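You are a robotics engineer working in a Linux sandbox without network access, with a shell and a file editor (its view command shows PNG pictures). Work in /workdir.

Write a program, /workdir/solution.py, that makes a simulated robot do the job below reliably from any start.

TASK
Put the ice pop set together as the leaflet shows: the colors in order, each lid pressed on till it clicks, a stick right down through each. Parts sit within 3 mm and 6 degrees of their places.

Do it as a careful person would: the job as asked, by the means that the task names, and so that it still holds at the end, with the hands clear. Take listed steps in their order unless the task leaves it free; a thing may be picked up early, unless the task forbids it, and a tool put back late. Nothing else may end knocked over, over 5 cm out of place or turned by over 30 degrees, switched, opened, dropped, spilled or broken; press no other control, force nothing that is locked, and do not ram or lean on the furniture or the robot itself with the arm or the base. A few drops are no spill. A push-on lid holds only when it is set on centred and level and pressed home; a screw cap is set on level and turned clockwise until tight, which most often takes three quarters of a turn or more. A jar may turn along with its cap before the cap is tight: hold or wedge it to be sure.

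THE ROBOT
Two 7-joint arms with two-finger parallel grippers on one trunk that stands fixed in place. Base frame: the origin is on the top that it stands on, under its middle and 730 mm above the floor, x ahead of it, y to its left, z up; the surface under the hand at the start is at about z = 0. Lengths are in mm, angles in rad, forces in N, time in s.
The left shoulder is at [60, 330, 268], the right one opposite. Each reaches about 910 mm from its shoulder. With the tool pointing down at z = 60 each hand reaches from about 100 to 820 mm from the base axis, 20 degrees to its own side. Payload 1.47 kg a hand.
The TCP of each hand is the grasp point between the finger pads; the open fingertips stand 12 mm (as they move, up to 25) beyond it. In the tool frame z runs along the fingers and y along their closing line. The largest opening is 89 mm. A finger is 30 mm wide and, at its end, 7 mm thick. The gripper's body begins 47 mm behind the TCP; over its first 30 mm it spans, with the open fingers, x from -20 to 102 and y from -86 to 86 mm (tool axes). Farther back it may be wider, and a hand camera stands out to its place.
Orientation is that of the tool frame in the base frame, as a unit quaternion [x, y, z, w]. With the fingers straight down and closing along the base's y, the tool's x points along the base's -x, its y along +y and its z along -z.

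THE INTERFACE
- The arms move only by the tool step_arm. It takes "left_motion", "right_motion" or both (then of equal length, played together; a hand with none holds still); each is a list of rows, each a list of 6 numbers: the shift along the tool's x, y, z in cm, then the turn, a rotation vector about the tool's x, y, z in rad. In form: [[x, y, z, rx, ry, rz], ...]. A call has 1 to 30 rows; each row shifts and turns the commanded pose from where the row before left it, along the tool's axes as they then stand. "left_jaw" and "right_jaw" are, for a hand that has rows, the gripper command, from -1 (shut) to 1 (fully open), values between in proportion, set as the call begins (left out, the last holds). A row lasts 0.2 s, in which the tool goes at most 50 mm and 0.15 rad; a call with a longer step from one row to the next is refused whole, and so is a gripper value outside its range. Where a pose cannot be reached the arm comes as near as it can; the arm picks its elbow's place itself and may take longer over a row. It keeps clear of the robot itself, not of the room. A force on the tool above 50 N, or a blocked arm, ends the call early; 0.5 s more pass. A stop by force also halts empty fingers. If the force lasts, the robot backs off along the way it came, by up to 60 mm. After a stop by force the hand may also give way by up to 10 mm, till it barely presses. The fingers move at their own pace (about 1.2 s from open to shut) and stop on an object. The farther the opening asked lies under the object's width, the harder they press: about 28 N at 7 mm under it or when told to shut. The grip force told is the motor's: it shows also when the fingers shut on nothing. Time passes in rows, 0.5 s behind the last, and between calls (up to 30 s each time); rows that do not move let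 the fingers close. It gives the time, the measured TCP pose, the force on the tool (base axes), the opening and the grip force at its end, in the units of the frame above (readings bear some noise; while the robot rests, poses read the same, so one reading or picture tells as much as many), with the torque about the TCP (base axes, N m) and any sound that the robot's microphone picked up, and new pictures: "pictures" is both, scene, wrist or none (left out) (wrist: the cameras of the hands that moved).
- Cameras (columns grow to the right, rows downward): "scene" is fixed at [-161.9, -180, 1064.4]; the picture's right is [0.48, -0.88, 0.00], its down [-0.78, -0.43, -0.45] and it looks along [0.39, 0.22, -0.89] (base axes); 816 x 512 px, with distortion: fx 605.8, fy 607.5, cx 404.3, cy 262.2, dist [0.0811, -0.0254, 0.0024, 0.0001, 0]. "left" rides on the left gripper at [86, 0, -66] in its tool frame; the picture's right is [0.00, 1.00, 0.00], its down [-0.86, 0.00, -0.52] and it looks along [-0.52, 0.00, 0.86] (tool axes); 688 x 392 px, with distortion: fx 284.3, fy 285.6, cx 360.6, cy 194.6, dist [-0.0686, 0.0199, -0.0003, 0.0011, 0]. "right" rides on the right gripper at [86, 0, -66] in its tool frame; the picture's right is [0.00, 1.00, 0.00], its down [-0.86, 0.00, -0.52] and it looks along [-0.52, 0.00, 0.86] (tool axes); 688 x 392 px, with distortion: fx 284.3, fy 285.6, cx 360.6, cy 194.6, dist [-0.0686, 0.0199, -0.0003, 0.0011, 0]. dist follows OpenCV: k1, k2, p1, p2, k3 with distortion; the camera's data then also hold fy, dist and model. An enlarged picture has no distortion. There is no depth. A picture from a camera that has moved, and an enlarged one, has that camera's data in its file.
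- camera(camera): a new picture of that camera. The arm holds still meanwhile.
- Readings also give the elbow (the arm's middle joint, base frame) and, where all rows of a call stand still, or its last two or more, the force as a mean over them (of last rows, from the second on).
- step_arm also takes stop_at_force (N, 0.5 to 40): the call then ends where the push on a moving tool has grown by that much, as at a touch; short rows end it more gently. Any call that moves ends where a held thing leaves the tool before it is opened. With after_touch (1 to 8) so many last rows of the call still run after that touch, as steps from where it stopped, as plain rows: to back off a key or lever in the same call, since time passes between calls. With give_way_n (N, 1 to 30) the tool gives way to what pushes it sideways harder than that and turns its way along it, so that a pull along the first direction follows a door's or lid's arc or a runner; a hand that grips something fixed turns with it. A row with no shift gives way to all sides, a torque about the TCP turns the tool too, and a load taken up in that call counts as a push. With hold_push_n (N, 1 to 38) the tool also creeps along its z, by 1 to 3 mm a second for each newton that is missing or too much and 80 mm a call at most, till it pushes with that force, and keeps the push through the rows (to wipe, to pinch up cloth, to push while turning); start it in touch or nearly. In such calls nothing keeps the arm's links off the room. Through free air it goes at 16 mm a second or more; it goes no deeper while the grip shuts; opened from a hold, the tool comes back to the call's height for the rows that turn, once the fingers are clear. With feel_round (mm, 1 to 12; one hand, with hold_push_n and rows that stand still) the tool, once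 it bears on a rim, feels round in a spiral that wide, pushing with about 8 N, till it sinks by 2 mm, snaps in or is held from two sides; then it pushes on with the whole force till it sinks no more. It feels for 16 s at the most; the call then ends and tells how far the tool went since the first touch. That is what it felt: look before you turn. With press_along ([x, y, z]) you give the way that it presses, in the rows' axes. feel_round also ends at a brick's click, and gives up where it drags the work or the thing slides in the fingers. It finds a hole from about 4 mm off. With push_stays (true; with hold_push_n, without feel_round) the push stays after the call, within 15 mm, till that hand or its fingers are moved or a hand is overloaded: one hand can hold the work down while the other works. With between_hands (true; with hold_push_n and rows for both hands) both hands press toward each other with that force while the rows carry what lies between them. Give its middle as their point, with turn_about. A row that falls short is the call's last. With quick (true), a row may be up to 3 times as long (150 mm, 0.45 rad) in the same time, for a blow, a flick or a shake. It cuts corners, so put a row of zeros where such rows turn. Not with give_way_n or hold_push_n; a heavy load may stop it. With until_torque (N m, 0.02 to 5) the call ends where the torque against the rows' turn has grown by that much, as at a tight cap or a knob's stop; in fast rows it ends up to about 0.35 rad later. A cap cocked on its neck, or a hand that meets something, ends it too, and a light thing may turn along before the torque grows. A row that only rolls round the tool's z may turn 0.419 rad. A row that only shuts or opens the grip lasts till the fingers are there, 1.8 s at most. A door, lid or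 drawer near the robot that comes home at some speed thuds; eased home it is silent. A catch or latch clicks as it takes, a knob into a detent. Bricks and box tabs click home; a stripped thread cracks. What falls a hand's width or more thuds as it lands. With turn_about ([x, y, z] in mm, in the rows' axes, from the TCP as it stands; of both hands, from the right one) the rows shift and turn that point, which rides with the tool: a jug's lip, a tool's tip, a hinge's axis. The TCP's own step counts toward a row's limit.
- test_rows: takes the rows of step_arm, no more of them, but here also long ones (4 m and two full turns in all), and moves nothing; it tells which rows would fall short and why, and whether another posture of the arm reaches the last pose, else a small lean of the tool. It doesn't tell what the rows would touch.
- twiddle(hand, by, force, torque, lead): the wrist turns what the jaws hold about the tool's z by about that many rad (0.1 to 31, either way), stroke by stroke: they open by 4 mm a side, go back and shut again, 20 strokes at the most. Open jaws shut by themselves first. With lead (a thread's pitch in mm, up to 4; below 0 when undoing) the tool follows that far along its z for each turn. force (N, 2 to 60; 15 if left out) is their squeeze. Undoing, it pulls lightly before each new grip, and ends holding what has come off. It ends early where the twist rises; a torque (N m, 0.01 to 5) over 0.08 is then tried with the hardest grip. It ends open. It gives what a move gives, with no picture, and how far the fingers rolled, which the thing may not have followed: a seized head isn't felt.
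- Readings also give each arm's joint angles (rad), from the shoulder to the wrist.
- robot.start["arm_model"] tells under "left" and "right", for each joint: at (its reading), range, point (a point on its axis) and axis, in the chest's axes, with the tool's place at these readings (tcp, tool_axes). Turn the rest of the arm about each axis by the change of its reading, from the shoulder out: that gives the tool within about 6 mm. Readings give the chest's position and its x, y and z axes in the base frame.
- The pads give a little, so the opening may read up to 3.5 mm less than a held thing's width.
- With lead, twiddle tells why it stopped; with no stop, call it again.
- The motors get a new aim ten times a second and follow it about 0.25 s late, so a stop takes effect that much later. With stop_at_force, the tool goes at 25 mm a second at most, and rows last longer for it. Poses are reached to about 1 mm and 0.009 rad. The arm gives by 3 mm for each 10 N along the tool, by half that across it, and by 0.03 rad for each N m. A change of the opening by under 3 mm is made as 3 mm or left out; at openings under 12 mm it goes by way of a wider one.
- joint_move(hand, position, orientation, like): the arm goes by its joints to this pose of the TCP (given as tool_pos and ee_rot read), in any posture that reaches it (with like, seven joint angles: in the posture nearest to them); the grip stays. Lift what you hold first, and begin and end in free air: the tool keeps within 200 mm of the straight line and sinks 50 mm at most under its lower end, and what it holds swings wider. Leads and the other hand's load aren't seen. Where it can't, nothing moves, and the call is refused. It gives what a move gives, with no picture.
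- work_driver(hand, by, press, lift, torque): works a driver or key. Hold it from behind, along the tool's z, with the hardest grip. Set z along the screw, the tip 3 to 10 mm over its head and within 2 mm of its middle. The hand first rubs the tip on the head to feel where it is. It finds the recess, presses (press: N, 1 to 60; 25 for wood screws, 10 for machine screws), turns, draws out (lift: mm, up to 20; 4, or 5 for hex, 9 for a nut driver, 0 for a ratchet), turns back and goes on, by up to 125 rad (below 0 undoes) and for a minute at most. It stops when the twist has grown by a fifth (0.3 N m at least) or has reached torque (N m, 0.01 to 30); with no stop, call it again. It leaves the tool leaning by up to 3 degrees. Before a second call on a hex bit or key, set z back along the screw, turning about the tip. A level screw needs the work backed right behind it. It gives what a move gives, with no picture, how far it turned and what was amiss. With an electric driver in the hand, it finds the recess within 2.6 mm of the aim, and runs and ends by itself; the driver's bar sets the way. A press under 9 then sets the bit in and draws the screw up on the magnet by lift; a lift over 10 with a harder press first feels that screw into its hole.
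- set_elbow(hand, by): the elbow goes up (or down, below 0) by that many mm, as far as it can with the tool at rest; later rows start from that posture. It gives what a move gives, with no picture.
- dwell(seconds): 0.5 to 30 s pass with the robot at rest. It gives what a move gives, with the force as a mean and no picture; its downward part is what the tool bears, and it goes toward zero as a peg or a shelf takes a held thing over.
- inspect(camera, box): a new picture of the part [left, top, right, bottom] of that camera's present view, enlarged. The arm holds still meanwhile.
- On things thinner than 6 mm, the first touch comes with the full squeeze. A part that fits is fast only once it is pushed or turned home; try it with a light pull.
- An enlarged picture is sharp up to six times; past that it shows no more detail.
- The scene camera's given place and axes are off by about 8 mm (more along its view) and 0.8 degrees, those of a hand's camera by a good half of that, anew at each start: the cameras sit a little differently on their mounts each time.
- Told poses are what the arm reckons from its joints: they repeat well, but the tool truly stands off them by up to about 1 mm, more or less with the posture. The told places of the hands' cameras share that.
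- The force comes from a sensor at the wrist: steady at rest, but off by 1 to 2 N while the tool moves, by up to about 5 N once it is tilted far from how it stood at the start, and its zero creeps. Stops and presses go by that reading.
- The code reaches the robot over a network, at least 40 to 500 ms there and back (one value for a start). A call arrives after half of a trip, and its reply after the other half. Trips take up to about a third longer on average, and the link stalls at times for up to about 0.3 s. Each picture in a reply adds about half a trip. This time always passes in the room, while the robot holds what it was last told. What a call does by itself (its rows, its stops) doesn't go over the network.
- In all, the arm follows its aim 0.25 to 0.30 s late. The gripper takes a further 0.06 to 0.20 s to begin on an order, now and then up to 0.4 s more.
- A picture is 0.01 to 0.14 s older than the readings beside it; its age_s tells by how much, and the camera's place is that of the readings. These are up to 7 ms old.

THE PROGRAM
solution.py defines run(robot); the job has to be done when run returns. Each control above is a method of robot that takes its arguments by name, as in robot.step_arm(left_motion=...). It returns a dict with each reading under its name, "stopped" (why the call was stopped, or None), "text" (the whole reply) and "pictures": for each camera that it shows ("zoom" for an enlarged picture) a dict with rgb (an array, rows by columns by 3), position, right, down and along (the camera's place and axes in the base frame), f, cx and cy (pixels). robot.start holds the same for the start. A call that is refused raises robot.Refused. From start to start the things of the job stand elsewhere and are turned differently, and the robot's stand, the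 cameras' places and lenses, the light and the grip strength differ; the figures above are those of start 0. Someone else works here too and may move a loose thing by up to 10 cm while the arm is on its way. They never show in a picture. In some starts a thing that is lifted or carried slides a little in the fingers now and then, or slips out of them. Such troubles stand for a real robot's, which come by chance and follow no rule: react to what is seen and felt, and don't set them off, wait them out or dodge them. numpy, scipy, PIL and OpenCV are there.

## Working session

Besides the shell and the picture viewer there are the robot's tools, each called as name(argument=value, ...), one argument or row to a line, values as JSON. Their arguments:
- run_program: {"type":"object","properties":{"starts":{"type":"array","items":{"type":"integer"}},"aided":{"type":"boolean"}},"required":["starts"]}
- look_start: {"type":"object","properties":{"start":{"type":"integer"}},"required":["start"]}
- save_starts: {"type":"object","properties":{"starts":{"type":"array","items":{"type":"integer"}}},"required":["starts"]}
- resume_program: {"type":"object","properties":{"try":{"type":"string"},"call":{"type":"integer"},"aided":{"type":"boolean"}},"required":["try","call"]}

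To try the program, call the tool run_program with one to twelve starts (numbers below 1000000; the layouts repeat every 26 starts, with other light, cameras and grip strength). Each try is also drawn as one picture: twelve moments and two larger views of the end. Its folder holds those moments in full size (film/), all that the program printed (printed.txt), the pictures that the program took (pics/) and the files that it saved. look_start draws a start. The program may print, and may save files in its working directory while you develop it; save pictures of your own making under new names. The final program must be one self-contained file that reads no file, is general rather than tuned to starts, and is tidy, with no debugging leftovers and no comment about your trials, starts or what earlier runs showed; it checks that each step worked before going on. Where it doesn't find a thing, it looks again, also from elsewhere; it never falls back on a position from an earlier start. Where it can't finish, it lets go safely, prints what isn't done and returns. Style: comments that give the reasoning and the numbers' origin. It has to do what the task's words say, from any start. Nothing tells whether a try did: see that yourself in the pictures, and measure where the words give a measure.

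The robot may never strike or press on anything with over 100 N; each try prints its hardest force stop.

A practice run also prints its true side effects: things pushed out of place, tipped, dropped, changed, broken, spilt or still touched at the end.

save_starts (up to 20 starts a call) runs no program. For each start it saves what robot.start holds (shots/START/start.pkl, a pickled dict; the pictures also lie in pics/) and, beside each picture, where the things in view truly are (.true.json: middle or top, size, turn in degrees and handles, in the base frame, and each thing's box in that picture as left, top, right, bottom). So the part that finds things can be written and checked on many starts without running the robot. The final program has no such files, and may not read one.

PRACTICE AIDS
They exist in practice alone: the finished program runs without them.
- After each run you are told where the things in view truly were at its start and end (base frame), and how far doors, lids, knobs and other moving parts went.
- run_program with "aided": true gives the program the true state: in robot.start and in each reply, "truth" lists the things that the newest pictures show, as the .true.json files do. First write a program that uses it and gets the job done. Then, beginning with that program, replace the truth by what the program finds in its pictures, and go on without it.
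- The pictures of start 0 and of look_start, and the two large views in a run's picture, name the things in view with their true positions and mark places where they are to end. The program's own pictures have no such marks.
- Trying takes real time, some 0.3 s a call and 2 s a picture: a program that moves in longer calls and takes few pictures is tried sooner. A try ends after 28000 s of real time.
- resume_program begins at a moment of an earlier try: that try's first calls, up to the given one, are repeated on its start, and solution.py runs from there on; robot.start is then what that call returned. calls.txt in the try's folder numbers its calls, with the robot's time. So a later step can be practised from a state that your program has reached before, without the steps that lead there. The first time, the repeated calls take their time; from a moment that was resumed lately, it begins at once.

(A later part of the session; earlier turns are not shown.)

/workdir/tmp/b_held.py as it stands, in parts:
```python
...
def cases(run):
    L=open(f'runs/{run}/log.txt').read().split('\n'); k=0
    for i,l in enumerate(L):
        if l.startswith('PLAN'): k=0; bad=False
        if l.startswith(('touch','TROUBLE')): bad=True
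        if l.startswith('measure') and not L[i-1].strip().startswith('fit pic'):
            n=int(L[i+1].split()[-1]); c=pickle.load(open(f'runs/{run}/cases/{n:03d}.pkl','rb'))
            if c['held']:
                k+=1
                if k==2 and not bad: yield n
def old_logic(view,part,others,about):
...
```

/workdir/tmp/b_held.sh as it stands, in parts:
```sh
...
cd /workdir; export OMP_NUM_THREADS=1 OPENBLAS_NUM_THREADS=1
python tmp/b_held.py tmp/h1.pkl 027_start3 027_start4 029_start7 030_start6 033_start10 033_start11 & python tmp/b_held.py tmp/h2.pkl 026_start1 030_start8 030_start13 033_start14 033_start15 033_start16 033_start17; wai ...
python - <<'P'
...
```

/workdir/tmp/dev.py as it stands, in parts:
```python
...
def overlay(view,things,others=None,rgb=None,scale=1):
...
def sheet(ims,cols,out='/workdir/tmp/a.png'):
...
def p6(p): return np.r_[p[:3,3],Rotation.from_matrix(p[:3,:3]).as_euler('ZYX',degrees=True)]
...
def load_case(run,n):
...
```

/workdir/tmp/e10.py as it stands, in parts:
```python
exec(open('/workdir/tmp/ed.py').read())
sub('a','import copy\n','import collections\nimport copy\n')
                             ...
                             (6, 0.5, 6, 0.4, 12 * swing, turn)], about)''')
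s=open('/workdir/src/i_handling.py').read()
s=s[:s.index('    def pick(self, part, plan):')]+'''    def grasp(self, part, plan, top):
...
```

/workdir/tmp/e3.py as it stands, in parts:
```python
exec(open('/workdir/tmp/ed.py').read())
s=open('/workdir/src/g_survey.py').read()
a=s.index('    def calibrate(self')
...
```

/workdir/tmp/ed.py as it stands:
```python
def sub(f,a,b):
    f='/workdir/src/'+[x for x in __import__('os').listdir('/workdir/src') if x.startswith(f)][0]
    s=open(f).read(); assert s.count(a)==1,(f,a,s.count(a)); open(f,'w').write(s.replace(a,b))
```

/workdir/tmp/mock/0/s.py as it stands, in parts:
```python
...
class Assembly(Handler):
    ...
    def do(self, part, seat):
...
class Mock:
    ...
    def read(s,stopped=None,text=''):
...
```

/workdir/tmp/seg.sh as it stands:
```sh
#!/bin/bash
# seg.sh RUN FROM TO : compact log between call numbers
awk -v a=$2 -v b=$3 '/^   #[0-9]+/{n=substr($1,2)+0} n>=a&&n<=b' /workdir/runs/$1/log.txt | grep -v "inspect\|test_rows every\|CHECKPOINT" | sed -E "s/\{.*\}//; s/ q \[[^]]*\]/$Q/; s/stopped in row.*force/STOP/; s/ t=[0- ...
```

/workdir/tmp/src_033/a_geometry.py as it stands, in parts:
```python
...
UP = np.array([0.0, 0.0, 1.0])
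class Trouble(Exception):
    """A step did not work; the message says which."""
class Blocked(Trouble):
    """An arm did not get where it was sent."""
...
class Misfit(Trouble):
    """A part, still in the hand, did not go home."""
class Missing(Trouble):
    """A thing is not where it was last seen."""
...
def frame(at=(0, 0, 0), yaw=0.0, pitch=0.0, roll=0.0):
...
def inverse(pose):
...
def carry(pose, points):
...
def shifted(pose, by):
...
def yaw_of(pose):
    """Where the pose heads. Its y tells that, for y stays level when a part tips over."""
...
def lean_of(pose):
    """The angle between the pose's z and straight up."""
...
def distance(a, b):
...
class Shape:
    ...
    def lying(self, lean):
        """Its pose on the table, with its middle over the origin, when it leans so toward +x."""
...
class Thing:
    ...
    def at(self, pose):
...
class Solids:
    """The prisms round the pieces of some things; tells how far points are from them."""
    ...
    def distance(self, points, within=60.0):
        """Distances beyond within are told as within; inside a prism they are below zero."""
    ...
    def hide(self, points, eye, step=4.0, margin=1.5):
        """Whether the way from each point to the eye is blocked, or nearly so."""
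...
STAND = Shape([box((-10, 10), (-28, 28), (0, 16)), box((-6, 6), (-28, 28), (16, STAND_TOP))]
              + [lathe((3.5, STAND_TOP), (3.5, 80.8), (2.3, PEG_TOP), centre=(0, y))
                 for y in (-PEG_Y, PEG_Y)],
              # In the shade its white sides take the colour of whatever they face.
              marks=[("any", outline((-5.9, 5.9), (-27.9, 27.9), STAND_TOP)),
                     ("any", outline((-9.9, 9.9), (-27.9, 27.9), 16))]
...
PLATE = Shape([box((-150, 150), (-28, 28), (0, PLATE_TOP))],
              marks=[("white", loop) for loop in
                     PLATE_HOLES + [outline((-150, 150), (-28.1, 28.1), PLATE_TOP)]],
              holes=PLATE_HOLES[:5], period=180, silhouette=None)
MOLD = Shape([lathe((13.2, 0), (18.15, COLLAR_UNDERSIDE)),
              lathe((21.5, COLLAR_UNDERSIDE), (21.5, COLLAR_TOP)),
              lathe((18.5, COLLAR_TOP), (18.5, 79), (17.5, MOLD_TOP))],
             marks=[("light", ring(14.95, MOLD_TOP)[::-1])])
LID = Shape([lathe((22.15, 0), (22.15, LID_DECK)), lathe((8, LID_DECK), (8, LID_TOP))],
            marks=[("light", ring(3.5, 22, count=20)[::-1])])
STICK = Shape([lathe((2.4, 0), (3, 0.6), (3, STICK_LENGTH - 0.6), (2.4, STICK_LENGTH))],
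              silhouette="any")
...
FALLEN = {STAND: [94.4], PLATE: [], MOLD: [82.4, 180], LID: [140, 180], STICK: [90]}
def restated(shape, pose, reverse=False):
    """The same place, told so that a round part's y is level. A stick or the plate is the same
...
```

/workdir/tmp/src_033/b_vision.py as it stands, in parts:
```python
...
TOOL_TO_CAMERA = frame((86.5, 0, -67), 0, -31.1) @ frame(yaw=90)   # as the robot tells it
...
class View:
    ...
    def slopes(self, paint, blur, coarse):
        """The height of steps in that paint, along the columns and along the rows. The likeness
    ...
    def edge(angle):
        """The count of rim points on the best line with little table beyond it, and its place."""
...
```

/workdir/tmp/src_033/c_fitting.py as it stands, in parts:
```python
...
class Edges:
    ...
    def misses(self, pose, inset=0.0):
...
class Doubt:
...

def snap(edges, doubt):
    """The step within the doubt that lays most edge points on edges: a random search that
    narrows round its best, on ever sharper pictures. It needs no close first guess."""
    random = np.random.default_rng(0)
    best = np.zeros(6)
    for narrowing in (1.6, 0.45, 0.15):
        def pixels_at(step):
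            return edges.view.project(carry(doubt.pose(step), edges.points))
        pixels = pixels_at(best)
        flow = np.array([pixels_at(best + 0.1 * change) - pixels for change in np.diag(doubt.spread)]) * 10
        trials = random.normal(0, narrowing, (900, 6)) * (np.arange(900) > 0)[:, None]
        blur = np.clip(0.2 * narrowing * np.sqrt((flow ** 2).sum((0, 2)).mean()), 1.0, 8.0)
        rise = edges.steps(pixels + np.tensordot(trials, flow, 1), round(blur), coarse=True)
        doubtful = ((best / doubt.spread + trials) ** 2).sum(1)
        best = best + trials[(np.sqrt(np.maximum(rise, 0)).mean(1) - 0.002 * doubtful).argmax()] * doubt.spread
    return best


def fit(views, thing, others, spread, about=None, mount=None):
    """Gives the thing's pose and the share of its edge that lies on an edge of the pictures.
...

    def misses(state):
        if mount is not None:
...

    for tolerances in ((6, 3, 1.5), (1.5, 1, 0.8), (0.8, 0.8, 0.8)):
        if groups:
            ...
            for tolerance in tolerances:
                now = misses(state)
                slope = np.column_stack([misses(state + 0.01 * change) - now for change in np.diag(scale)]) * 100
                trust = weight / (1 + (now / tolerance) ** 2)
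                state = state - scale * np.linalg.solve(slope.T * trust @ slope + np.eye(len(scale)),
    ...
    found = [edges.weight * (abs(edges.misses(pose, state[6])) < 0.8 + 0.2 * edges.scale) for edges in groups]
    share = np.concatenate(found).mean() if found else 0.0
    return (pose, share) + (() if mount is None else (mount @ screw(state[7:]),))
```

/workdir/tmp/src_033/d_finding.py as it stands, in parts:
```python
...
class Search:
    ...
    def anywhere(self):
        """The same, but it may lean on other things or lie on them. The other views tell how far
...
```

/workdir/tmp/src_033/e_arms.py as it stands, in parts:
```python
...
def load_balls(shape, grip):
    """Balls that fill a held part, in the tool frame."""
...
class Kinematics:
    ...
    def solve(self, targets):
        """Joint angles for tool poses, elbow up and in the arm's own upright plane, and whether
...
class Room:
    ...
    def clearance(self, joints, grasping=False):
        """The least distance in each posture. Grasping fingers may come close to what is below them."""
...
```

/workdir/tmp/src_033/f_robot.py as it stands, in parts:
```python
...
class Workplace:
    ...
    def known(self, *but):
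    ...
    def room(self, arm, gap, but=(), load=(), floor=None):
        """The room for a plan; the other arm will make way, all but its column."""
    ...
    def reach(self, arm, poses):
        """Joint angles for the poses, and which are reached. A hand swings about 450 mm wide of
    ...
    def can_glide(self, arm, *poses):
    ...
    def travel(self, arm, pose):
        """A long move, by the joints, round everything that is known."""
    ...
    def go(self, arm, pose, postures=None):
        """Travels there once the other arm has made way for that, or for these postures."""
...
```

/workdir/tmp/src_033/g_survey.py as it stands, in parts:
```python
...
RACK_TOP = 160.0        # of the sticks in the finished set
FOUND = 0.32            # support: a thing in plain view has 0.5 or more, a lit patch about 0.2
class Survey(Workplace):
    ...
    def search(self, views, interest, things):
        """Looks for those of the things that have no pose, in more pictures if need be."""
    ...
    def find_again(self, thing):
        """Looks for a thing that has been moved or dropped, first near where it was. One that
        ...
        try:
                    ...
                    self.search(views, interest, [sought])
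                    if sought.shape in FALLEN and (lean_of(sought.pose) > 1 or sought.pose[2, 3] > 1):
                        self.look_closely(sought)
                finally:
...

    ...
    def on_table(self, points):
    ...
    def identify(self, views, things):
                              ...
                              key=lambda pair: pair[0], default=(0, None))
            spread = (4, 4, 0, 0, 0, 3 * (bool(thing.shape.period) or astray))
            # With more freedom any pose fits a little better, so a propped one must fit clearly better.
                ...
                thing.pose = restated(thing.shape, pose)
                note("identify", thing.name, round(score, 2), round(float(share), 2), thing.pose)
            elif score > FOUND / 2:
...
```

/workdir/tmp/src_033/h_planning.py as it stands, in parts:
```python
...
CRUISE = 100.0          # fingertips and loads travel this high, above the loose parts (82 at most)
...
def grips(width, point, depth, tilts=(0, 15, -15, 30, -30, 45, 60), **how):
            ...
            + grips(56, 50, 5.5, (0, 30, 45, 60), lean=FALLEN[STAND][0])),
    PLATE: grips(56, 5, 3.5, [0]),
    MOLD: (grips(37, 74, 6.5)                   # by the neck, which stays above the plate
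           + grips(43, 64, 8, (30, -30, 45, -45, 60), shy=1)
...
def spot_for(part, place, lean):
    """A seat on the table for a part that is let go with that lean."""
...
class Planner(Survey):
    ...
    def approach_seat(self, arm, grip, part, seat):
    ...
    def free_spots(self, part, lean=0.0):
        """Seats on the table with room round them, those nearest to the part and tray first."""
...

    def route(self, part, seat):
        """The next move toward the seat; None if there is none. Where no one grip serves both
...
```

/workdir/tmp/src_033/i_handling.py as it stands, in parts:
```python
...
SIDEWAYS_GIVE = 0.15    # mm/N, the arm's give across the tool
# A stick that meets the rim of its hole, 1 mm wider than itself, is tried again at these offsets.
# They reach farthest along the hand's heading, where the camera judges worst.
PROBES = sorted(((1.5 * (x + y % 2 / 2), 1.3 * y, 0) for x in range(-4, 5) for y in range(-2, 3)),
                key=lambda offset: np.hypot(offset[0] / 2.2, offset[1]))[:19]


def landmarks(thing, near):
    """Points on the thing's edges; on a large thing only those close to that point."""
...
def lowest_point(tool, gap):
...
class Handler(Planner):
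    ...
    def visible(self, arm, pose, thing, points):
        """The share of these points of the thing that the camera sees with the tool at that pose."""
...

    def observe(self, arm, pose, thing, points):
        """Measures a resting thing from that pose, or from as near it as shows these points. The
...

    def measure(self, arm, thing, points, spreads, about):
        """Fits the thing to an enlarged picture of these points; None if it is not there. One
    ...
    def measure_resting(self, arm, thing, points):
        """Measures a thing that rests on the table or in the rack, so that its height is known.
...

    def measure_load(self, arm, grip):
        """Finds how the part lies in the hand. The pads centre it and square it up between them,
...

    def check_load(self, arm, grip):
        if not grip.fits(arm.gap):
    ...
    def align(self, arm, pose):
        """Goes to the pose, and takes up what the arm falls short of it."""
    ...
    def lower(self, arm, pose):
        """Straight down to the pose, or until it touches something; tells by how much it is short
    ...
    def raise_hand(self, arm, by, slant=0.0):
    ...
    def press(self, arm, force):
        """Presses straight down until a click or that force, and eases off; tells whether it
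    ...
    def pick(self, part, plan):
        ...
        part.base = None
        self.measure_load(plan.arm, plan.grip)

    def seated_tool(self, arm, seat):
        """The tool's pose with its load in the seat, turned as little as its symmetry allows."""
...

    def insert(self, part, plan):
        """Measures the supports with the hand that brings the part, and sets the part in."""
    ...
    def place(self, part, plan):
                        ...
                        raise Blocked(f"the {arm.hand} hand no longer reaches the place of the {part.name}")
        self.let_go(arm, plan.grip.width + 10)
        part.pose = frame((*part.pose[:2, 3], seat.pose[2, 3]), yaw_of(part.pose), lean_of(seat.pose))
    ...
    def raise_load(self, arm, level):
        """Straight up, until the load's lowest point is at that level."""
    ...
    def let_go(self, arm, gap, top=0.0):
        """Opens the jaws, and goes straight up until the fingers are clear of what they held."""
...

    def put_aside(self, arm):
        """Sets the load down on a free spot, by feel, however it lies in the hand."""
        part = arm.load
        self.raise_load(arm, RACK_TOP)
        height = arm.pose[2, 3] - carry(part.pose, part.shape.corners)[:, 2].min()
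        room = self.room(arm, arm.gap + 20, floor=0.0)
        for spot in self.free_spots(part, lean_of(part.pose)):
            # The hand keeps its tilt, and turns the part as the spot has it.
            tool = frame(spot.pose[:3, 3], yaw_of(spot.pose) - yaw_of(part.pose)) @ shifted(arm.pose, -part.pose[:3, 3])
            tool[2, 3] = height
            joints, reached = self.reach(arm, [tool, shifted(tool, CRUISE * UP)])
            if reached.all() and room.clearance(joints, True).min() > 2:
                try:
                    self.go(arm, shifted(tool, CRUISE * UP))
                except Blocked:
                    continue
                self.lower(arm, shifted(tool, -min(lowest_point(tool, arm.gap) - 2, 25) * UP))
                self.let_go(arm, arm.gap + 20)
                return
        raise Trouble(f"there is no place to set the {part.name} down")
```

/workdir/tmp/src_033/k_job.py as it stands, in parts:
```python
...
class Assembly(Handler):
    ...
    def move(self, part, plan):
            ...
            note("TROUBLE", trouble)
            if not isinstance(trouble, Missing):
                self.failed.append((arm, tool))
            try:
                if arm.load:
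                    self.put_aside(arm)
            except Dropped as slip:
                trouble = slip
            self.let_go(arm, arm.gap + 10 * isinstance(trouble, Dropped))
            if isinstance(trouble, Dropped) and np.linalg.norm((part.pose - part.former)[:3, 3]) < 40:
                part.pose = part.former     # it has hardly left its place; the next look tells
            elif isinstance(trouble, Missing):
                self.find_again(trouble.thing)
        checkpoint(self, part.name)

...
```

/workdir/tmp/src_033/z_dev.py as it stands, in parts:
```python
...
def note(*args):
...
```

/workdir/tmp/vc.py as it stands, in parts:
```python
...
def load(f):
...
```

View /workdir/tmp/a.png

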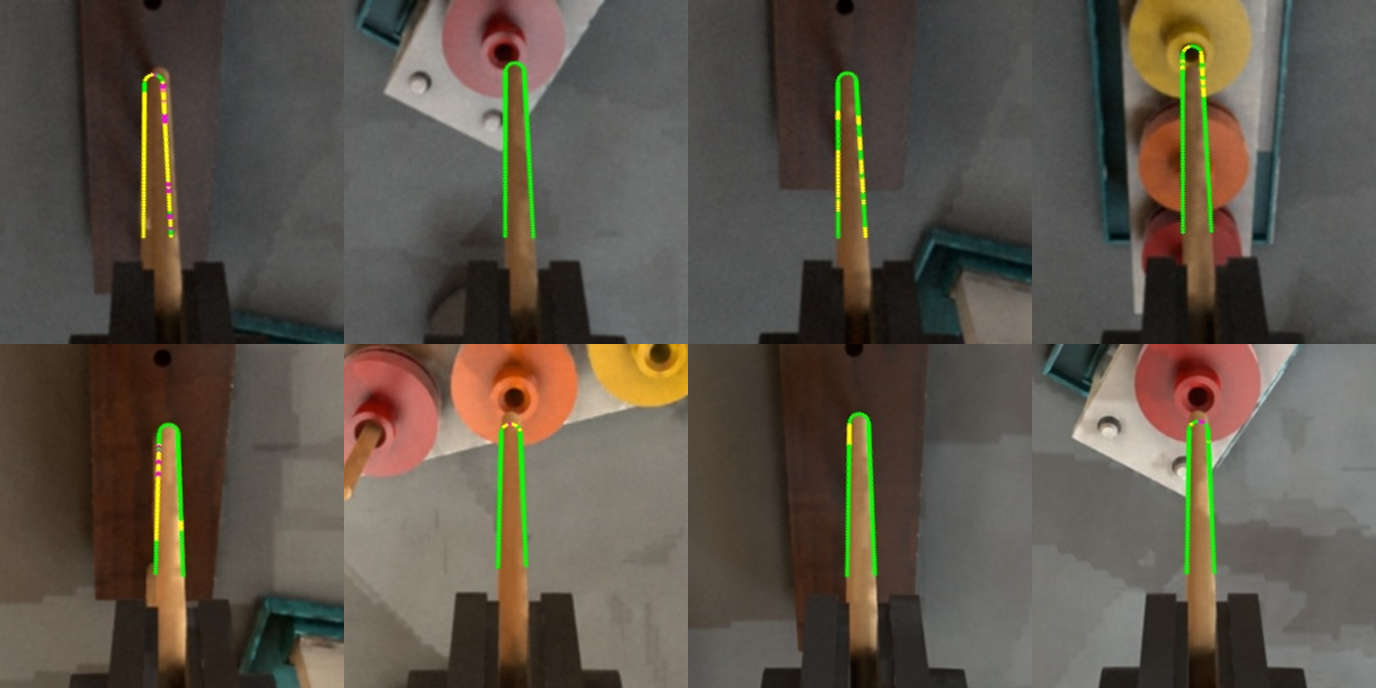

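```bash
cd /workdir && for s in "033_start14 145 175" "033_start11 308 335" "033_start16 185 210" "029_start7 125 160"; do set -- $s; echo $1; W=130 tmp/seg.sh $1 $2 $3 | grep "^meas\|^ident\|^TROU\|^PLAN"; done
```

```text
033_start14
measure stand share 0.90 pose [285 310.4 4.2 -83.3 0 0] change [0.1 -0.8 0.2 -0.3 0 0] <19>
PLAN rack plate right tilt 0 width 56 cost 0.29  [443.8 130.2 23.1 83.7 0 180] [301.4 173.5 95.1 96.8 0 180]
measure rack plate share 1.00 pose [444.8 130.8 0 83.8 0 0] change [0.7 -0.9 0 0 0 0] <20>
measure rack plate share 0.77 pose [433.3 146 0 83.8 0 0] change [13.9 13.1 0 0.1 0 0] <21>
TROUBLE the rack plate is not where it was
identify rack plate 0.75 1.00 [438.5 194.5 0 83.6 0 0]
PLAN rack plate right tilt 0 width 56 cost 0.27  [438.5 194.5 23.1 83.6 0 180] [301.4 173.5 95.1 96.8 0 180]
033_start11
measure purple mold share 0.01 pose [330.3 184.2 0 0 0 0] change [-0.9 -3.2 0 0 0 0] <51>
measure purple mold share 0.01 pose [332.6 183.6 0 0 0 0] change [1.4 -3.8 0 0 0 0] <52>
measure purple mold share 0.00 pose [326.4 188.9 0 0 0 0] change [-4.8 1.6 0 0 0 0] <53>
TROUBLE the purple mold is not where it was
identify purple mold 0.79 0.74 [367.5 245.5 0 -0.3 0 0]
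PLAN purple mold right tilt 0 width 37 cost 4.81  [367.5 245.5 91.7 59.7 0 180] [221.3 54.5 111.7 99.3 0 -180]
033_start16
measure red mold share 0.98 pose [243.3 464.4 0.1 0 0 0] change [-0.2 -0.9 0.1 0 0 0] <27>
measure red mold share 0.06 pose [229 469 0.1 0 0 0] change [-14.3 4.6 0.1 0 0 0] <28>
TROUBLE the red mold is not where it was
identify red mold 0.65 0.75 [191.3 434.5 0 -0.1 0 0]
PLAN red mold left tilt -30 width 37 cost 20.16  [191.9 435 95.9 44.9 30 -180] [315.4 216.7 115.9 -100.9 30 180]
029_start7
measure rack plate share 0.99 pose [429.3 -91.9 -0.5 99.4 0 0] change [1.4 1.1 -0.5 0.1 0 0] <13>
measure rack plate share 0.09 pose [425.6 -90.5 0 99.3 0 0] change [2 3.5 0 -0.2 0 0] <14>
TROUBLE the rack plate is not where it was
identify rack plate 0.75 0.81 [466.6 -33.5 0 98.7 0 0]
PLAN rack plate left tilt 0 width 56 cost 0.33  [466.6 -33.5 23.1 -81.3 0 -180] [308.7 -21.7 95.1 -89.4 0 180]
```

```bash
cd /workdir && python - <<'E'
exec(open('tmp/ed.py').read())
sub('c','''def snap(edges, doubt):''','''def importance(slopes):
    """Shares for edge points, from how far each unknown moves each of them across its edge. Half goes
    by leverage: the few points on a stick's tip tell its swing, which all the others do not."""
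    leverage = (slopes * np.linalg.solve(slopes.T @ slopes + 0.1 * len(slopes) * np.eye(slopes.shape[1]),
                                         slopes.T).T).sum(1) + 1e-9
    return (1 / len(slopes) + leverage / leverage.sum()) / 2


def snap(edges, doubt):''')
sub('c','''        best = best + trials[(np.sqrt(np.maximum(rise, 0)).mean(1) - 0.002 * doubtful).argmax()] * doubt.spread
''','''        merit = np.sqrt(np.maximum(rise, 0)) @ importance((flow * edges.normals).sum(2).T)
        best = best + trials[(merit - 0.002 * doubtful).argmax()] * doubt.spread
''')
sub('c','''    for tolerances in ((6, 3, 1.5)''','''    def slopes(state):
        moved = np.column_stack([misses(state + 0.01 * change) for change in np.diag(scale)])
        return (moved - misses(state)[:, None]) * 100

    for tolerances in ((6, 3, 1.5)''')
sub('c','''                now = misses(state)
                slope = np.column_stack([misses(state + 0.01 * change) - now for change in np.diag(scale)]) * 100
''','''                slope, now = slopes(state), misses(state)
''')
sub('c','''    share = np.concatenate(found).mean() if found else 0.0
''','''    share = np.concatenate(found) @ importance(slopes(state)[:, :6]) if found else 0.0
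''')
E
tmp/b_held.sh 2>&1 | sed 's/np.float64//g'
```

```text
stand  29 0.7 1.6 >1.5: 1 x0 | 0.8 4.9 >1.5: 2 x0 | 1.5 5.2 >1.5:14 x0 | 1.0 5.2 >1.5: 7 x0 | 0.8 5.2 >1.5: 2 x0
plate  12 0.3 0.5 >1.5: 0 x0 | 0.3 0.5 >1.5: 0 x0 | 0.4 0.6 >1.5: 0 x0 | 0.3 0.5 >1.5: 0 x0 | 0.3 0.5 >1.5: 0 x0
mold   64 0.7 2.5 >1.5: 8 x0 | 0.6 2.0 >1.5: 9 x0 | 1.5 3.9 >1.5:32 x0 | 0.8 2.8 >1.5:10 x0 | 0.7 3.3 >1.5:11 x0
lid    75 0.4 1.5 >1.5: 1 x0 | 0.7 2.2 >1.5: 5 x0 | 0.7 2.5 >1.5:14 x0 | 0.9 2.1 >1.5: 3 x0 | 0.6 1.8 >1.5: 1 x0
stick  60 0.5 8.8 >1.5:12 x0 | 0.6 8.9 >1.5:16 x0 | 1.4 7.6 >1.5:26 x0 | 5.2 13.0 >1.5:33 x0 | 0.7 7.8 >1.5: 6 x0
[('7_start3', 31, 'mold', (2.5)), ('7_start3', 38, 'mold', (1.5)), ('7_start3', 86, 'stick', (3.4)), ('7_start3', 92, 'stick', (4.0)), ('7_start3', 97, 'stick', (7.0)), ('7_start3', 104, 'stick', (1.9)), ('7_start4', 46, 'mold', (1.6)), ('7_start4', 52, 'mold', (1.6)), ('7_start4', 113, 'stick', (7.5)), ('3_start10', 107, 'stick', (8.1)), ('3_start10', 112, 'stick', (7.4)), ('3_start10', 132, 'stick', (8.8)), ('6_start1', 33, 'mold', (1.8)), ('6_start1', 119, 'stick', (7.2)), ('6_start1', 125, 'stick', (7.5)), ('0_start13', 121, 'stick', (7.1)), ('3_start14', 5, 'stand', (1.6)), ('3_start14', 33, 'mold', (2.2)), ('3_start15', 32, 'mold', (1.6)), ('3_start15', 87, 'lid', (1.5)), ('3_start16', 57, 'mold', (1.8)), ('3_start16', 114, 'stick', (7.5))]
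```

```bash
cd /workdir && sed -i 's/if k==2 and not bad/if k==int(os.environ.get("K",2)) and not bad/' tmp/b_held.py && python - <<'E'
s=open('tmp/b_held.py').read()
s=s.replace("            foot=np","            if not r and os.environ.get('SELF') and p is not None: t.pose=p\n            foot=np")
open('tmp/b_held.py','w').write(s)
E
echo "def importance(s): return np.full(len(s),1/len(s))" > tmp/p_uni.py
for p in "" tmp/p_uni.py; do for self in "" 1; do echo "patch=$p self=$self"; K=1 SELF=$self PATCH=$p tmp/b_held.sh 2>&1 | head -5; done; done
```

```text
patch= self=
stand  29 0.5 1.5 >1.5: 0 x0 | 0.7 4.4 >1.5: 4 x0 | 1.3 2.2 >1.5:11 x0 | 0.9 2.8 >1.5: 5 x0 | 0.7 6.5 >1.5: 3 x0
plate  14 0.5 1.5 >1.5: 0 x1 | 0.6 1.5 >1.5: 1 x1 | 0.5 1.6 >1.5: 1 x1 | 0.5 1.4 >1.5: 0 x1 | 0.6 1.6 >1.5: 1 x1
mold   64 0.5 3.4 >1.5: 3 x0 | 0.5 3.2 >1.5: 2 x0 | 1.3 4.6 >1.5:27 x0 | 0.5 3.7 >1.5: 2 x0 | 0.5 3.1 >1.5: 2 x0
lid    76 0.5 1.5 >1.5: 1 x0 | 0.8 1.7 >1.5: 1 x0 | 1.0 2.5 >1.5:31 x0 | 1.1 1.7 >1.5: 7 x0 | 0.7 1.7 >1.5: 3 x0
stick  61 1.7 7.9 >1.5:33 x0 | 1.7 31.5 >1.5:33 x0 | 2.4 12.4 >1.5:48 x0 | 1.4 30.4 >1.5:27 x0 | 1.5 9.9 >1.5:28 x0
patch= self=1
stand  29 0.0 0.0 >1.5: 0 x0 | 0.4 1.1 >1.5: 0 x0 | 0.9 2.0 >1.5: 2 x0 | 1.0 2.2 >1.5: 3 x0 | 0.4 0.6 >1.5: 0 x0
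plate  14 0.0 0.0 >1.5: 0 x1 | 0.1 0.4 >1.5: 0 x1 | 0.2 0.6 >1.5: 0 x1 | 0.1 0.4 >1.5: 0 x1 | 0.1 0.4 >1.5: 0 x1
mold   64 0.0 0.0 >1.5: 0 x0 | 0.3 1.0 >1.5: 0 x0 | 1.2 2.2 >1.5: 9 x0 | 0.4 1.8 >1.5: 1 x0 | 0.2 0.7 >1.5: 0 x0
lid    76 0.0 0.0 >1.5: 0 x0 | 0.6 1.2 >1.5: 0 x0 | 1.5 2.4 >1.5:39 x0 | 1.0 1.3 >1.5: 0 x0 | 0.5 1.5 >1.5: 1 x0
stick  61 0.0 0.0 >1.5: 0 x0 | 0.1 1.8 >1.5: 1 x0 | 1.3 6.5 >1.5: 6 x0 | 0.3 8.0 >1.5: 2 x0 | 0.6 7.3 >1.5: 1 x0
patch=tmp/p_uni.py self=
stand  29 0.5 1.5 >1.5: 0 x0 | 0.7 1.7 >1.5: 2 x0 | 1.4 2.3 >1.5:13 x0 | 0.9 2.7 >1.5: 6 x0 | 0.7 6.5 >1.5: 3 x0
plate  14 0.5 1.5 >1.5: 0 x1 | 0.6 1.5 >1.5: 1 x1 | 0.6 1.6 >1.5: 1 x1 | 0.5 1.4 >1.5: 0 x1 | 0.6 1.5 >1.5: 1 x1
mold   64 0.5 3.4 >1.5: 3 x0 | 0.5 3.2 >1.5: 2 x0 | 1.2 4.6 >1.5:25 x0 | 0.5 3.7 >1.5: 2 x0 | 0.5 3.1 >1.5: 2 x0
lid    76 0.5 1.5 >1.5: 1 x0 | 0.8 1.7 >1.5: 1 x0 | 1.2 2.5 >1.5:34 x0 | 1.1 1.7 >1.5: 8 x0 | 0.7 1.7 >1.5: 2 x0
stick  61 1.7 7.9 >1.5:33 x0 | 1.7 7.3 >1.5:32 x0 | 2.4 9.2 >1.5:48 x0 | 1.4 26.6 >1.5:28 x0 | 1.4 9.9 >1.5:29 x0
patch=tmp/p_uni.py self=1
stand  29 0.0 0.0 >1.5: 0 x0 | 0.4 1.1 >1.5: 0 x0 | 1.2 2.0 >1.5: 6 x0 | 1.0 2.2 >1.5: 3 x0 | 0.4 0.6 >1.5: 0 x0
plate  14 0.0 0.0 >1.5: 0 x1 | 0.1 0.4 >1.5: 0 x1 | 0.2 0.6 >1.5: 0 x1 | 0.1 0.4 >1.5: 0 x1 | 0.1 0.4 >1.5: 0 x1
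mold   64 0.0 0.0 >1.5: 0 x0 | 0.3 1.0 >1.5: 0 x0 | 1.3 2.2 >1.5: 9 x0 | 0.4 1.5 >1.5: 1 x0 | 0.3 0.7 >1.5: 0 x0
lid    76 0.0 0.0 >1.5: 0 x0 | 0.6 1.2 >1.5: 0 x0 | 1.7 2.4 >1.5:45 x0 | 1.0 1.3 >1.5: 0 x0 | 0.5 1.5 >1.5: 1 x0
stick  61 0.0 0.0 >1.5: 0 x0 | 0.1 1.8 >1.5: 1 x0 | 1.3 6.1 >1.5: 5 x0 | 0.3 3.6 >1.5: 4 x0 | 0.6 10.6 >1.5: 7 x0
```

```bash
cd /workdir && cat > tmp/b_rest.py <<'E'
exec(open('tmp/dev.py').read())
lev=importance
def uni(s): return np.full(len(s),1/len(s))
R=[]
for run in sys.argv[2:]:
    for f in sorted(glob.glob(f'runs/{run}/cases/*.pkl')):
        n=int(f[-7:-4]); c=pickle.load(open(f,'rb'))
        if c['held']: continue
        v,t,o,c=load_case(run,n); r=[]
        for importance in (uni,lev):
            p,sh=fit([v],t,Solids(o),c['spread'],c['about']); r.append((carry(p@inverse(t.pose),c['about'][:3,3]),sh))
        R.append((run,n,t.name.split()[-1],np.linalg.norm(r[0][0]-r[1][0]),r[0][1],r[1][1]))
pickle.dump(R,open(sys.argv[1],'wb'))
E
export OMP_NUM_THREADS=1 OPENBLAS_NUM_THREADS=1
python tmp/b_rest.py tmp/h1.pkl 027_start3 027_start4 029_start7 030_start6 033_start10 033_start11 & python tmp/b_rest.py tmp/h2.pkl 026_start1 030_start8 030_start13 033_start14 033_start15 033_start16 033_start17; wait
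python - <<'P'
import pickle,numpy as np
R=pickle.load(open('tmp/h1.pkl','rb'))+pickle.load(open('tmp/h2.pkl','rb'))
for nm in ('tray','stand','plate','mold','lid','stick'):
    e=np.array([r[3:] for r in R if r[2]==nm]); g=e[:,1]>.4; print(nm,len(e),'diff',np.round(np.percentile(e[g,0],[50,95,100]),2),'share',np.round(np.percentile(e[g,1:],[0,5,50],axis=0).T,2).tolist(),'bad max',e[~g,1:].max(0,initial=0).round(2))
print([(r[0][2:],r[1],r[2],*np.round(r[3:],2).tolist()) for r in R if r[3]>.7 and r[4]>.4])
P
```

```text
tray 30 diff [0.   0.   0.01] share [[0.74, 0.85, 1.0], [0.66, 0.87, 1.0]] bad max [0. 0.]
stand 112 diff [0.   0.02 3.73] share [[0.68, 0.77, 0.91], [0.64, 0.75, 0.88]] bad max [0.2  0.99]
plate 111 diff [0.   0.04 3.53] share [[0.4, 0.6, 0.93], [0.34, 0.57, 0.93]] bad max [0.4  0.43]
mold 272 diff [0.   0.   0.01] share [[0.67, 0.78, 0.93], [0.67, 0.79, 0.93]] bad max [0.12 0.13]
lid 345 diff [0. 0. 0.] share [[0.7, 0.84, 0.94], [0.69, 0.83, 0.94]] bad max [0. 0.]
stick 170 diff [0.   3.37 4.6 ] share [[0.71, 0.93, 0.99], [0.79, 0.92, 0.99]] bad max [0.12 0.16]
[('7_start3', 88, 'stick', 3.4, 0.94, 0.98), ('7_start3', 100, 'stick', 3.1, 0.88, 0.85), ('7_start4', 98, 'stick', 2.27, 0.93, 0.97), ('9_start7', 122, 'stick', 3.23, 0.94, 0.98), ('9_start7', 128, 'stick', 2.53, 0.92, 0.87), ('0_start6', 98, 'stick', 3.04, 0.9, 1.0), ('0_start6', 106, 'stick', 3.64, 0.71, 0.79), ('0_start6', 111, 'stick', 4.04, 0.93, 0.96), ('3_start10', 104, 'stick', 1.03, 0.95, 0.98), ('3_start10', 109, 'stick', 2.38, 0.93, 0.99), ('3_start11', 36, 'plate', 1.02, 0.79, 0.6), ('3_start11', 131, 'stick', 3.48, 0.95, 1.0), ('6_start1', 110, 'stick', 3.3, 0.96, 0.97), ('6_start1', 114, 'stick', 3.81, 0.94, 0.97), ('6_start1', 122, 'stick', 2.78, 0.96, 0.97), ('6_start1', 132, 'stick',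 3.82, 0.87, 0.97), ('0_start8', 122, 'stick', 3.58, 0.97, 0.89), ('0_start13', 111, 'stick', 1.1, 0.96, 1.0), ('3_start15', 122, 'stick', 1.03, 0.98, 1.0), ('3_start15', 128, 'stick', 3.89, 0.96, 1.0), ('3_start16', 104, 'stick', 4.6, 0.89, 0.98), ('3_start17', 14, 'stand', 3.73, 0.79, 0.68), ('3_start17', 15, 'stand', 0.88, 0.75, 0.64), ('3_start17', 44, 'plate', 3.53, 0.44, 0.34)]
```

```bash
cd /workdir && python - <<'P'
import pickle,numpy as np
R=pickle.load(open('tmp/h1.pkl','rb'))+pickle.load(open('tmp/h2.pkl','rb'))
print([r for r in R if r[4]<=.4 and r[5]>.4])
exec(open('tmp/dev.py').read())
ims=[]
for r in [r for r in R if (r[4]<=.4 and r[5]>.6) or r[:2]==('033_start11',36)]:
    v,t,o,c=load_case(*r[:2]); p,sh=fit([v],t,Solids(o),c['spread'],c['about']); print(p6(t.pose),p6(p),sh)
    ims+= [overlay(v,[t],Solids(o)),overlay(v,[t.at(p)],Solids(o))]
sheet(ims,2)
P
```

```text
[('029_start7', 20, 'stand', np.float64(14.480510979335037), np.float64(0.19900583519655116), np.float64(0.9870800202669824)), ('033_start17', 36, 'plate', np.float64(0.008116513261353077), np.float64(0.3977666522384942), np.float64(0.4275929465580431))]
[307.17 115.72   4.   -89.2    0.     0.  ] [307.09 115.02   4.   -89.26   0.     0.  ] 0.9870800202669824
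[238.2  -46.18  72.    99.1    0.     0.  ] [237.71 -44.6   72.18  98.6    0.    -0.  ] 0.5971969671808472
```

View /workdir/tmp/a.png

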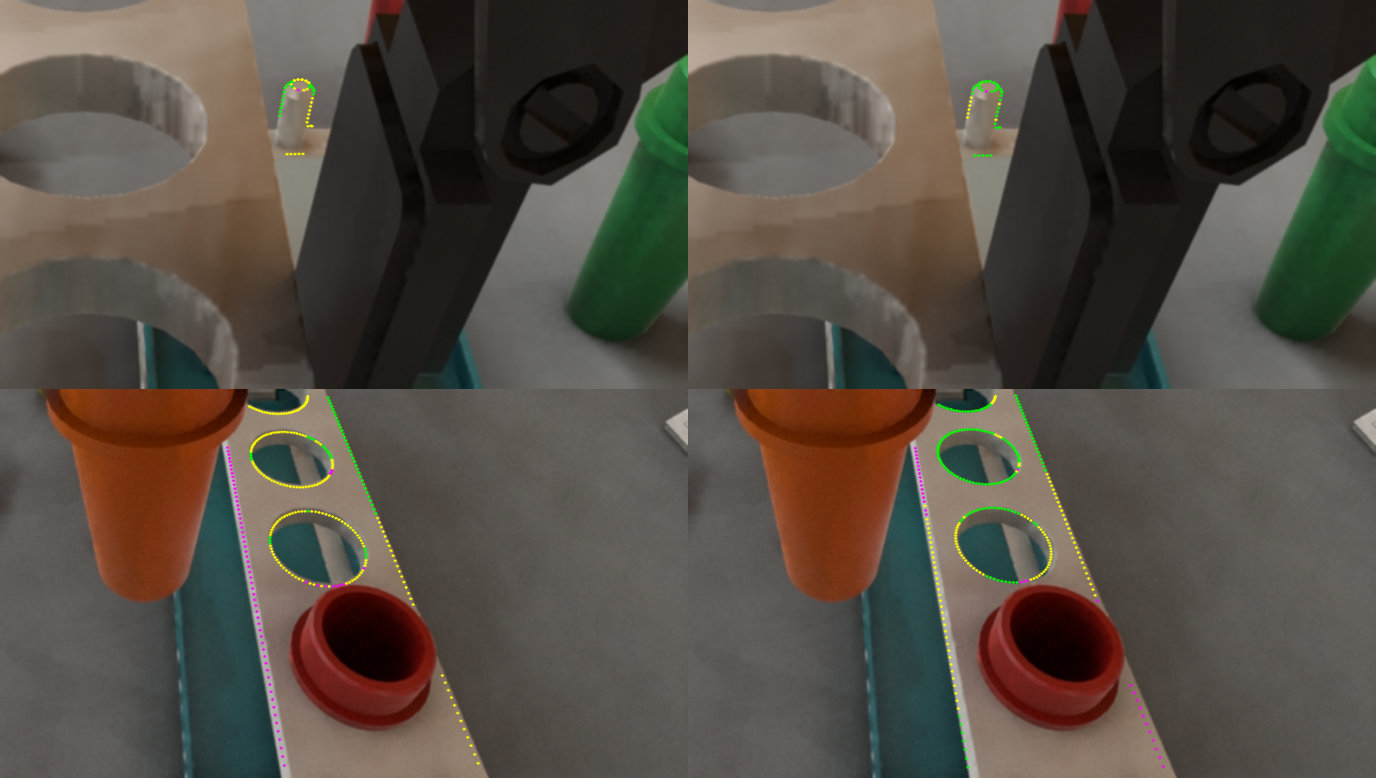

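```bash
cd /workdir && python - <<'E'
exec(open('tmp/ed.py').read())
sub('i','''# A stick that meets the rim of its hole, 1 mm wider than itself, is tried again at these offsets.
# They reach farthest along the hand's heading, where the camera judges worst.
PROBES = sorted(((1.5 * (x + y % 2 / 2), 1.3 * y, 0) for x in range(-4, 5) for y in range(-2, 3)),
                key=lambda offset: np.hypot(offset[0] / 2.2, offset[1]))[:19]
''','''# A part that meets the rim of its seat is tried again at these offsets, times the width of the range
# in which it goes in. They reach farthest along the hand's heading, where the camera judges worst.
PROBES = np.array([(0, 0, 0), (1, 0, 0), (-1, 0, 0), (0, 0.7, 0), (0, -0.7, 0), (2, 0, 0), (-2, 0, 0)])
CATCH = {STAND: 2.5, PLATE: 2.0, MOLD: 6.0, LID: 1.3, STICK: 3.0}
''')
s=open('src/i_handling.py').read()
a=s.index('    def observe(self'); b=s.index('    def measure(self')
s=s[:a]+'''    def backdrop(self, arm, pose):
        """The share of the load's outline that has bare table behind it with the tool at that pose."""
        eye = (pose @ TOOL_TO_CAMERA)[:3, 3]
        corners = carry(pose @ arm.load.grip, arm.load.shape.corners[::3])
        points = np.linspace(corners, corners.mean(0), 3).reshape(-1, 3)
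        ground = eye + (points - eye) * eye[2] / np.maximum(eye[2] - points[:, 2:], 40)
        hidden = Solids(self.known(arm.load) + self.fixed).hide(ground * (1, 1, 0), eye, 10, margin=12)
        return (self.on_table(ground) & ~hidden).mean()

    def vantages(self, arm, pose, worth):
        """Takes the hand to the place near that pose that is worth the most, and then to two others
        if asked. The tool keeps its direction, so that the arm errs there much as at the pose."""
        heading = frame(yaw=yaw_of(pose) + 180)[:3, :3]
        shifts = np.array(list(itertools.product((-100, -50, 0, 35, 70, 110), (0, -70, 70), (0, 50, 110))), float)
        poses = np.array([shifted(pose, heading @ shift) for shift in shifts])
        joints, reached = self.reach(arm, poses)
        load = load_balls(arm.load.shape, arm.load.grip) if arm.load else ()
        clear = self.room(arm, arm.gap, load=load).clearance(joints)
        merits = np.full(len(poses), -np.inf)
        for k in np.flatnonzero(reached & (clear > 4)):
            merits[k] = worth(poses[k]) - np.linalg.norm(shifts[k]) / 700 - max(14 - clear[k], 0) / 40
        for _ in range(3):
            best = merits.argmax()
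            if not np.isfinite(merits[best]):
                return
            note("vantage", shifts[best], merits[best], clear[best])
            merits[np.linalg.norm(shifts - shifts[best], axis=1) < 60] = -np.inf
            try:
                self.go(arm, poses[best])
            except Blocked:
                continue
            yield

    def observe(self, arm, pose, thing, points):
        """Measures a resting thing from that pose, or from as near it as shows these points."""
        trouble = Blocked(f"the {arm.hand} hand cannot get a view of the {thing.name}")
        for _ in self.vantages(arm, pose, lambda tool: min(self.visible(arm, tool, thing, points), 0.85)):
            if self.measure_resting(arm, thing, points):
                return
            trouble = Missing(thing)
        raise trouble

'''+s[b:]
a=s.index('    def measure_load(self'); b=s.index('    def check_load(self')
s=s[:a]+'''    def measure_load(self, arm, grip, near):
        """Finds how the part lies in the hand. The pads centre it and square it up between them,
        but it can slide and swing along them. Edges behind it would pass for its own, so it is
        held over bare table for that."""
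        part = arm.load
        turn = 0.7 * bool(part.shape.period)
        swing = {PLATE: 0.6, STICK: 2.0}.get(part.shape, 1.0)
        for _ in self.vantages(arm, near, lambda tool: self.backdrop(arm, tool)):
            self.check_load(arm, grip)
            about = arm.pose
            about[:3, 3] = carry(part.pose, grip.pinch)
            pose = self.measure(arm, part, carry(part.pose, part.shape.corners),
                                [(0.8, 0.5, 0.5, 0.4, swing, turn), (3, 0.5, 3, 0.4, 4 * swing, turn),
                                 (6, 0.5, 6, 0.4, 10 * swing, turn)], about)
            if pose is not None:
                part.pose, part.grip = pose, inverse(arm.pose) @ pose
                return
        raise Trouble(f"the {part.name} does not lie in the hand as it should")

'''+s[b:]
a=s.index('    def insert(self'); b=s.index('        self.let_go(arm, plan.grip.width + 10)')
s=s[:a]+'''    def insert(self, part, plan, probes):
        """Measures the supports with the hand that brings the part, and sets the part in."""
        arm, seat = plan.arm, plan.seat
        for support in seat.supports:
            self.observe(arm, shifted(plan.place, seat.rise * UP), support, landmarks(support, seat.pose[:3, 3]))
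        self.measure_load(arm, plan.grip, shifted(plan.place, seat.rise * UP))
        target = self.seated_tool(arm, seat)
        self.travel(arm, shifted(target, seat.rise * UP))
        if not self.can_glide(arm, target):
            raise Blocked(f"the {arm.hand} hand cannot take the {part.name} down")
        for offset in CATCH[part.shape] * PROBES[:probes if seat.supports else 1]:
            aim = shifted(target, carry(frame(yaw=yaw_of(target)), offset))
            self.align(arm, shifted(aim, (seat.depth + 6) * UP))
            short = self.lower(arm, shifted(aim, -8 * UP)) - 8
            note("touch", part.name, "off", arm.pose[:3, 3] - target[:3, 3])
            self.check_load(arm, plan.grip)
            if abs(short) < 4:      # on a rim or a peg it stops at least 6 mm short
                if part.shape is LID and seat.supports and not self.press(arm, 35):
                    raise Misfit(f"the {part.name} did not click")
                return
            if abs(short - seat.depth) > 5:     # it is not even on the rim, so it needs another look
                break
            self.raise_hand(arm, 6)
        raise Misfit(f"the {part.name} does not go into its place")

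    def place(self, part, plan):
        arm, seat = plan.arm, plan.seat
        for probes in (1, 3, len(PROBES)):
            try:
                self.insert(part, plan, probes)
                break
            except (Misfit, Missing) as trouble:
                if probes == len(PROBES) or not arm.load:
                    raise
                note("TROUBLE in place", trouble)
                self.raise_load(arm, seat.pose[2, 3] + seat.rise)
                if isinstance(trouble, Missing):
                    self.find_again(trouble.thing)
                    plan = plan._replace(place=self.approach_seat(arm, plan.grip, part, seat)[1])
                    if plan.place is None or not (trouble.thing.seated or trouble.thing is self.tray):
                        raise Blocked(f"the {arm.hand} hand no longer reaches the place of the {part.name}")
'''+s[b:]
open('src/i_handling.py','w').write(s)
sub('i','''        self.measure_load(plan.arm, plan.grip)

''','''        self.check_load(plan.arm, plan.grip)

''')
E
grep -n "free_spots" src/*.py
```

```text
src/h_planning.py:171:    def free_spots(self, part, lean=0.0):
src/h_planning.py:198:            for count, stop in enumerate(self.free_spots(part, lean) if lean == upright or not best else ()):
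src/h_planning.py:218:            for spot in self.free_spots(thing) if ways else ():
src/i_handling.py:314:        for spot in self.free_spots(part, lean_of(part.pose)):
```

```bash
cd /workdir && python - <<'E'
exec(open('tmp/ed.py').read())
s=open('src/h_planning.py').read()
a=s.index('    def free_spots(self'); b=s.index('    def route(self')
s=s[:a]+'''    def free_spots(self, part, lean=0.0):
        """Seats on the table with room round them, those nearest to the part and tray first."""
        spots = np.array(list(itertools.product(range(-100, 640, 30), range(-660, 661, 30), [0.0])))
        yaws = np.arange(0, 360 if lean > 10 else part.shape.period or 1, 45)
        # Its footprint is taken for a row of discs.
        half = abs(carry(part.shape.lying(lean), part.shape.corners)).max(0) * (1, 1, 0)
        radius = half[:2].min()
        spine = np.linspace(-1, 1, 1 + 2 * int(half.max() / radius))[:, None] * np.maximum(half - radius, 0)
        discs = spots[:, None, None] + [carry(frame(15 * UP, yaw), spine) for yaw in yaws]
        room = Solids(self.known(part) + self.fixed).distance(discs, radius + 70)
        for normal, place, _ in self.sides:
            room = np.minimum(room, place - discs @ normal - 30)
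        room = room.min(2) - radius
        detour = sum(np.linalg.norm(spots - thing.pose[:3, 3], axis=1) for thing in (part, self.tray))
        chosen = []
        for k in np.argsort(detour / 8 - np.minimum(room.max(1), 70)):
            if room[k].max() > 25 and all(np.linalg.norm(spots[k] - spots[other]) > 60 for other in chosen):
                chosen.append(k)
        return [spot_for(part, frame(spots[k], yaw), lean) for k in chosen[:25] for yaw in yaws[room[k] > 25]]

'''+s[b:]
open('src/h_planning.py','w').write(s)
sub('h','''    PLATE: grips(56, 5, 3.5, [0]),
''','''    PLATE: (grips(56, 5, 3.5, [0])
            + grips(56, 7.5, 3, (0, 20, -20), cost=8)               # when it lies askew on something
            + grips(56, (45, 0, 7.5), 3, (0, 20, -20), cost=30)),
''')
s=open('src/i_handling.py').read()
a=s.index('    def put_aside(self')
s=s[:a]+'''    def put_aside(self, arm):
        """Sets the load down by feel, however it lies in the hand: on a free spot if the hand gets
        to one, else where it is."""
        part = arm.load
        self.raise_load(arm, RACK_TOP)
        height = arm.pose[2, 3] - carry(part.pose, part.shape.corners)[:, 2].min()
        room = self.room(arm, arm.gap + 20, floor=0.0)
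        for spot, turn in itertools.product(self.free_spots(part, lean_of(part.pose)), (0, 180)):
            # The hand keeps its tilt, and turns the part as the spot has it.
            tool = frame(yaw=yaw_of(spot.pose) + turn - yaw_of(part.pose)) @ shifted(arm.pose, -part.middle)
            tool = shifted(tool, carry(spot.pose, part.shape.middle))
            tool[2, 3] = height
            joints, reached = self.reach(arm, [tool, shifted(tool, CRUISE * UP)])
            if reached.all() and room.clearance(joints, True).min() > 2:
                with contextlib.suppress(Blocked):
                    self.go(arm, shifted(tool, CRUISE * UP))
                    break
        self.lower(arm, shifted(arm.pose, (max(height - arm.pose[2, 3] - 25, 2 - lowest_point(arm.pose, arm.gap))) * UP))
        self.let_go(arm, arm.gap + 20)
'''
open('src/i_handling.py','w').write(s)
sub('k','''            if not isinstance(trouble, Missing):
                self.failed.append((arm, tool))
            try:
                if arm.load:
                    self.put_aside(arm)
            except Dropped as slip:
                trouble = slip
            self.let_go(arm, arm.gap + 10 * isinstance(trouble, Dropped))
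            if isinstance(trouble, Dropped) and np.linalg.norm((part.pose - part.former)[:3, 3]) < 40:
                part.pose = part.former     # it has hardly left its place; the next look tells
            elif isinstance(trouble, Missing):
                self.find_again(trouble.thing)
''','''            lost = [trouble.thing] if isinstance(trouble, Missing) else []
            if not lost:
                self.failed.append((arm, tool))
            if arm.load:
                lost.append(part)
                with contextlib.suppress(Dropped):
                    self.put_aside(arm)
            self.let_go(arm, arm.gap + 10 * isinstance(trouble, Dropped))
            if isinstance(trouble, Dropped) and distance(part.pose, part.former) < 40:
                part.pose, lost = part.former, []       # it has hardly left its place; the next look tells
            for thing in lost:
                self.find_again(thing)
''')
sub('g','''                    if sought.shape in FALLEN and (lean_of(sought.pose) > 1 or sought.pose[2, 3] > 1):
''','''                    if sought.shape in FALLEN:
''')
s=open('src/g_survey.py').read()
a=s.index('            spread = (4, 4, 0, 0, 0, 3 *'); b=s.index('                note("identify"')
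s=s[:a]+'''            resting = True
            # With more freedom any pose fits a little better, so a propped one must fit clearly better.
            if astray and (propped := search.anywhere())[0] > score + 0.07:
                note("propped", round(score, 2), pose)
                (score, pose), resting = propped, False
            score = 0 if pose is None else search.support(pose)
            if score > FOUND:
                found, others = thing.at(pose), Solids(self.known(thing))
                about = frame(found.middle, yaw_of(pose))
                turn = 3 * (bool(thing.shape.period) or astray)
                pose, share = fit(views, found, others, (4, 4, 0, 0, 0, turn), about)
                if astray:
                    # A silhouette hardly shows whether one side rests on the tray's rim; the edges do.
                    arms = carry(inverse(about) @ found.pose, thing.shape.corners)
                    turns = [min(np.degrees(5 / np.linalg.norm(np.delete(arms, k, 1), axis=1).max()), 10) for k in range(3)]
                    free = fit(views, found, others, (3, 3, 4, *turns), about)
                    note("free fit", share, free[1], free[0])
                    if free[1] > share + 0.12 * resting:
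                        pose, share = free
                thing.pose = restated(thing.shape, pose)
'''+s[b:]
open('src/g_survey.py','w').write(s)
E
cat tmp/res.sh; ls runs/033_start17/*.pkl; grep -n "step_arm\|dwell\|joint_move" runs/033_start17/calls.txt | sed -n '1,3p'; awk 'NR>=243&&NR<=248' runs/033_start17/calls.txt | cut -c1-150
```

```text
#!/bin/bash
# res.sh CP : build a main that resumes from this checkpoint
cat > /workdir/tmp/main_r.py <<EOT
def run(robot):
    import traceback
    w=restore(Assembly,robot,'$(ls /workdir/runs/$1*/cp_$2.pkl)')
    try: w.assemble(); w.withdraw()
    except Exception:
        log(traceback.format_exc()); print(traceback.format_exc()[-300:])
EOT
/workdir/build.sh tmp/main_r.py
runs/033_start17/cp_070.pkl
runs/033_start17/cp_129.pkl
runs/033_start17/cp_167.pkl
runs/033_start17/cp_196.pkl
runs/033_start17/cp_228.pkl
runs/033_start17/cp_262.pkl
runs/033_start17/cp_291.pkl
runs/033_start17/cp_318.pkl
runs/033_start17/cp_344.pkl
runs/033_start17/survey.pkl
1:1 2.6 s step_arm
3:3 5.6 s step_arm
5:5 9.5 s joint_move
243 452.7 s inspect
244 454.4 s joint_move
245 455.8 s dwell
246 457.4 s step_arm
247 458.9 s step_arm
248 462.1 s joint_move
```

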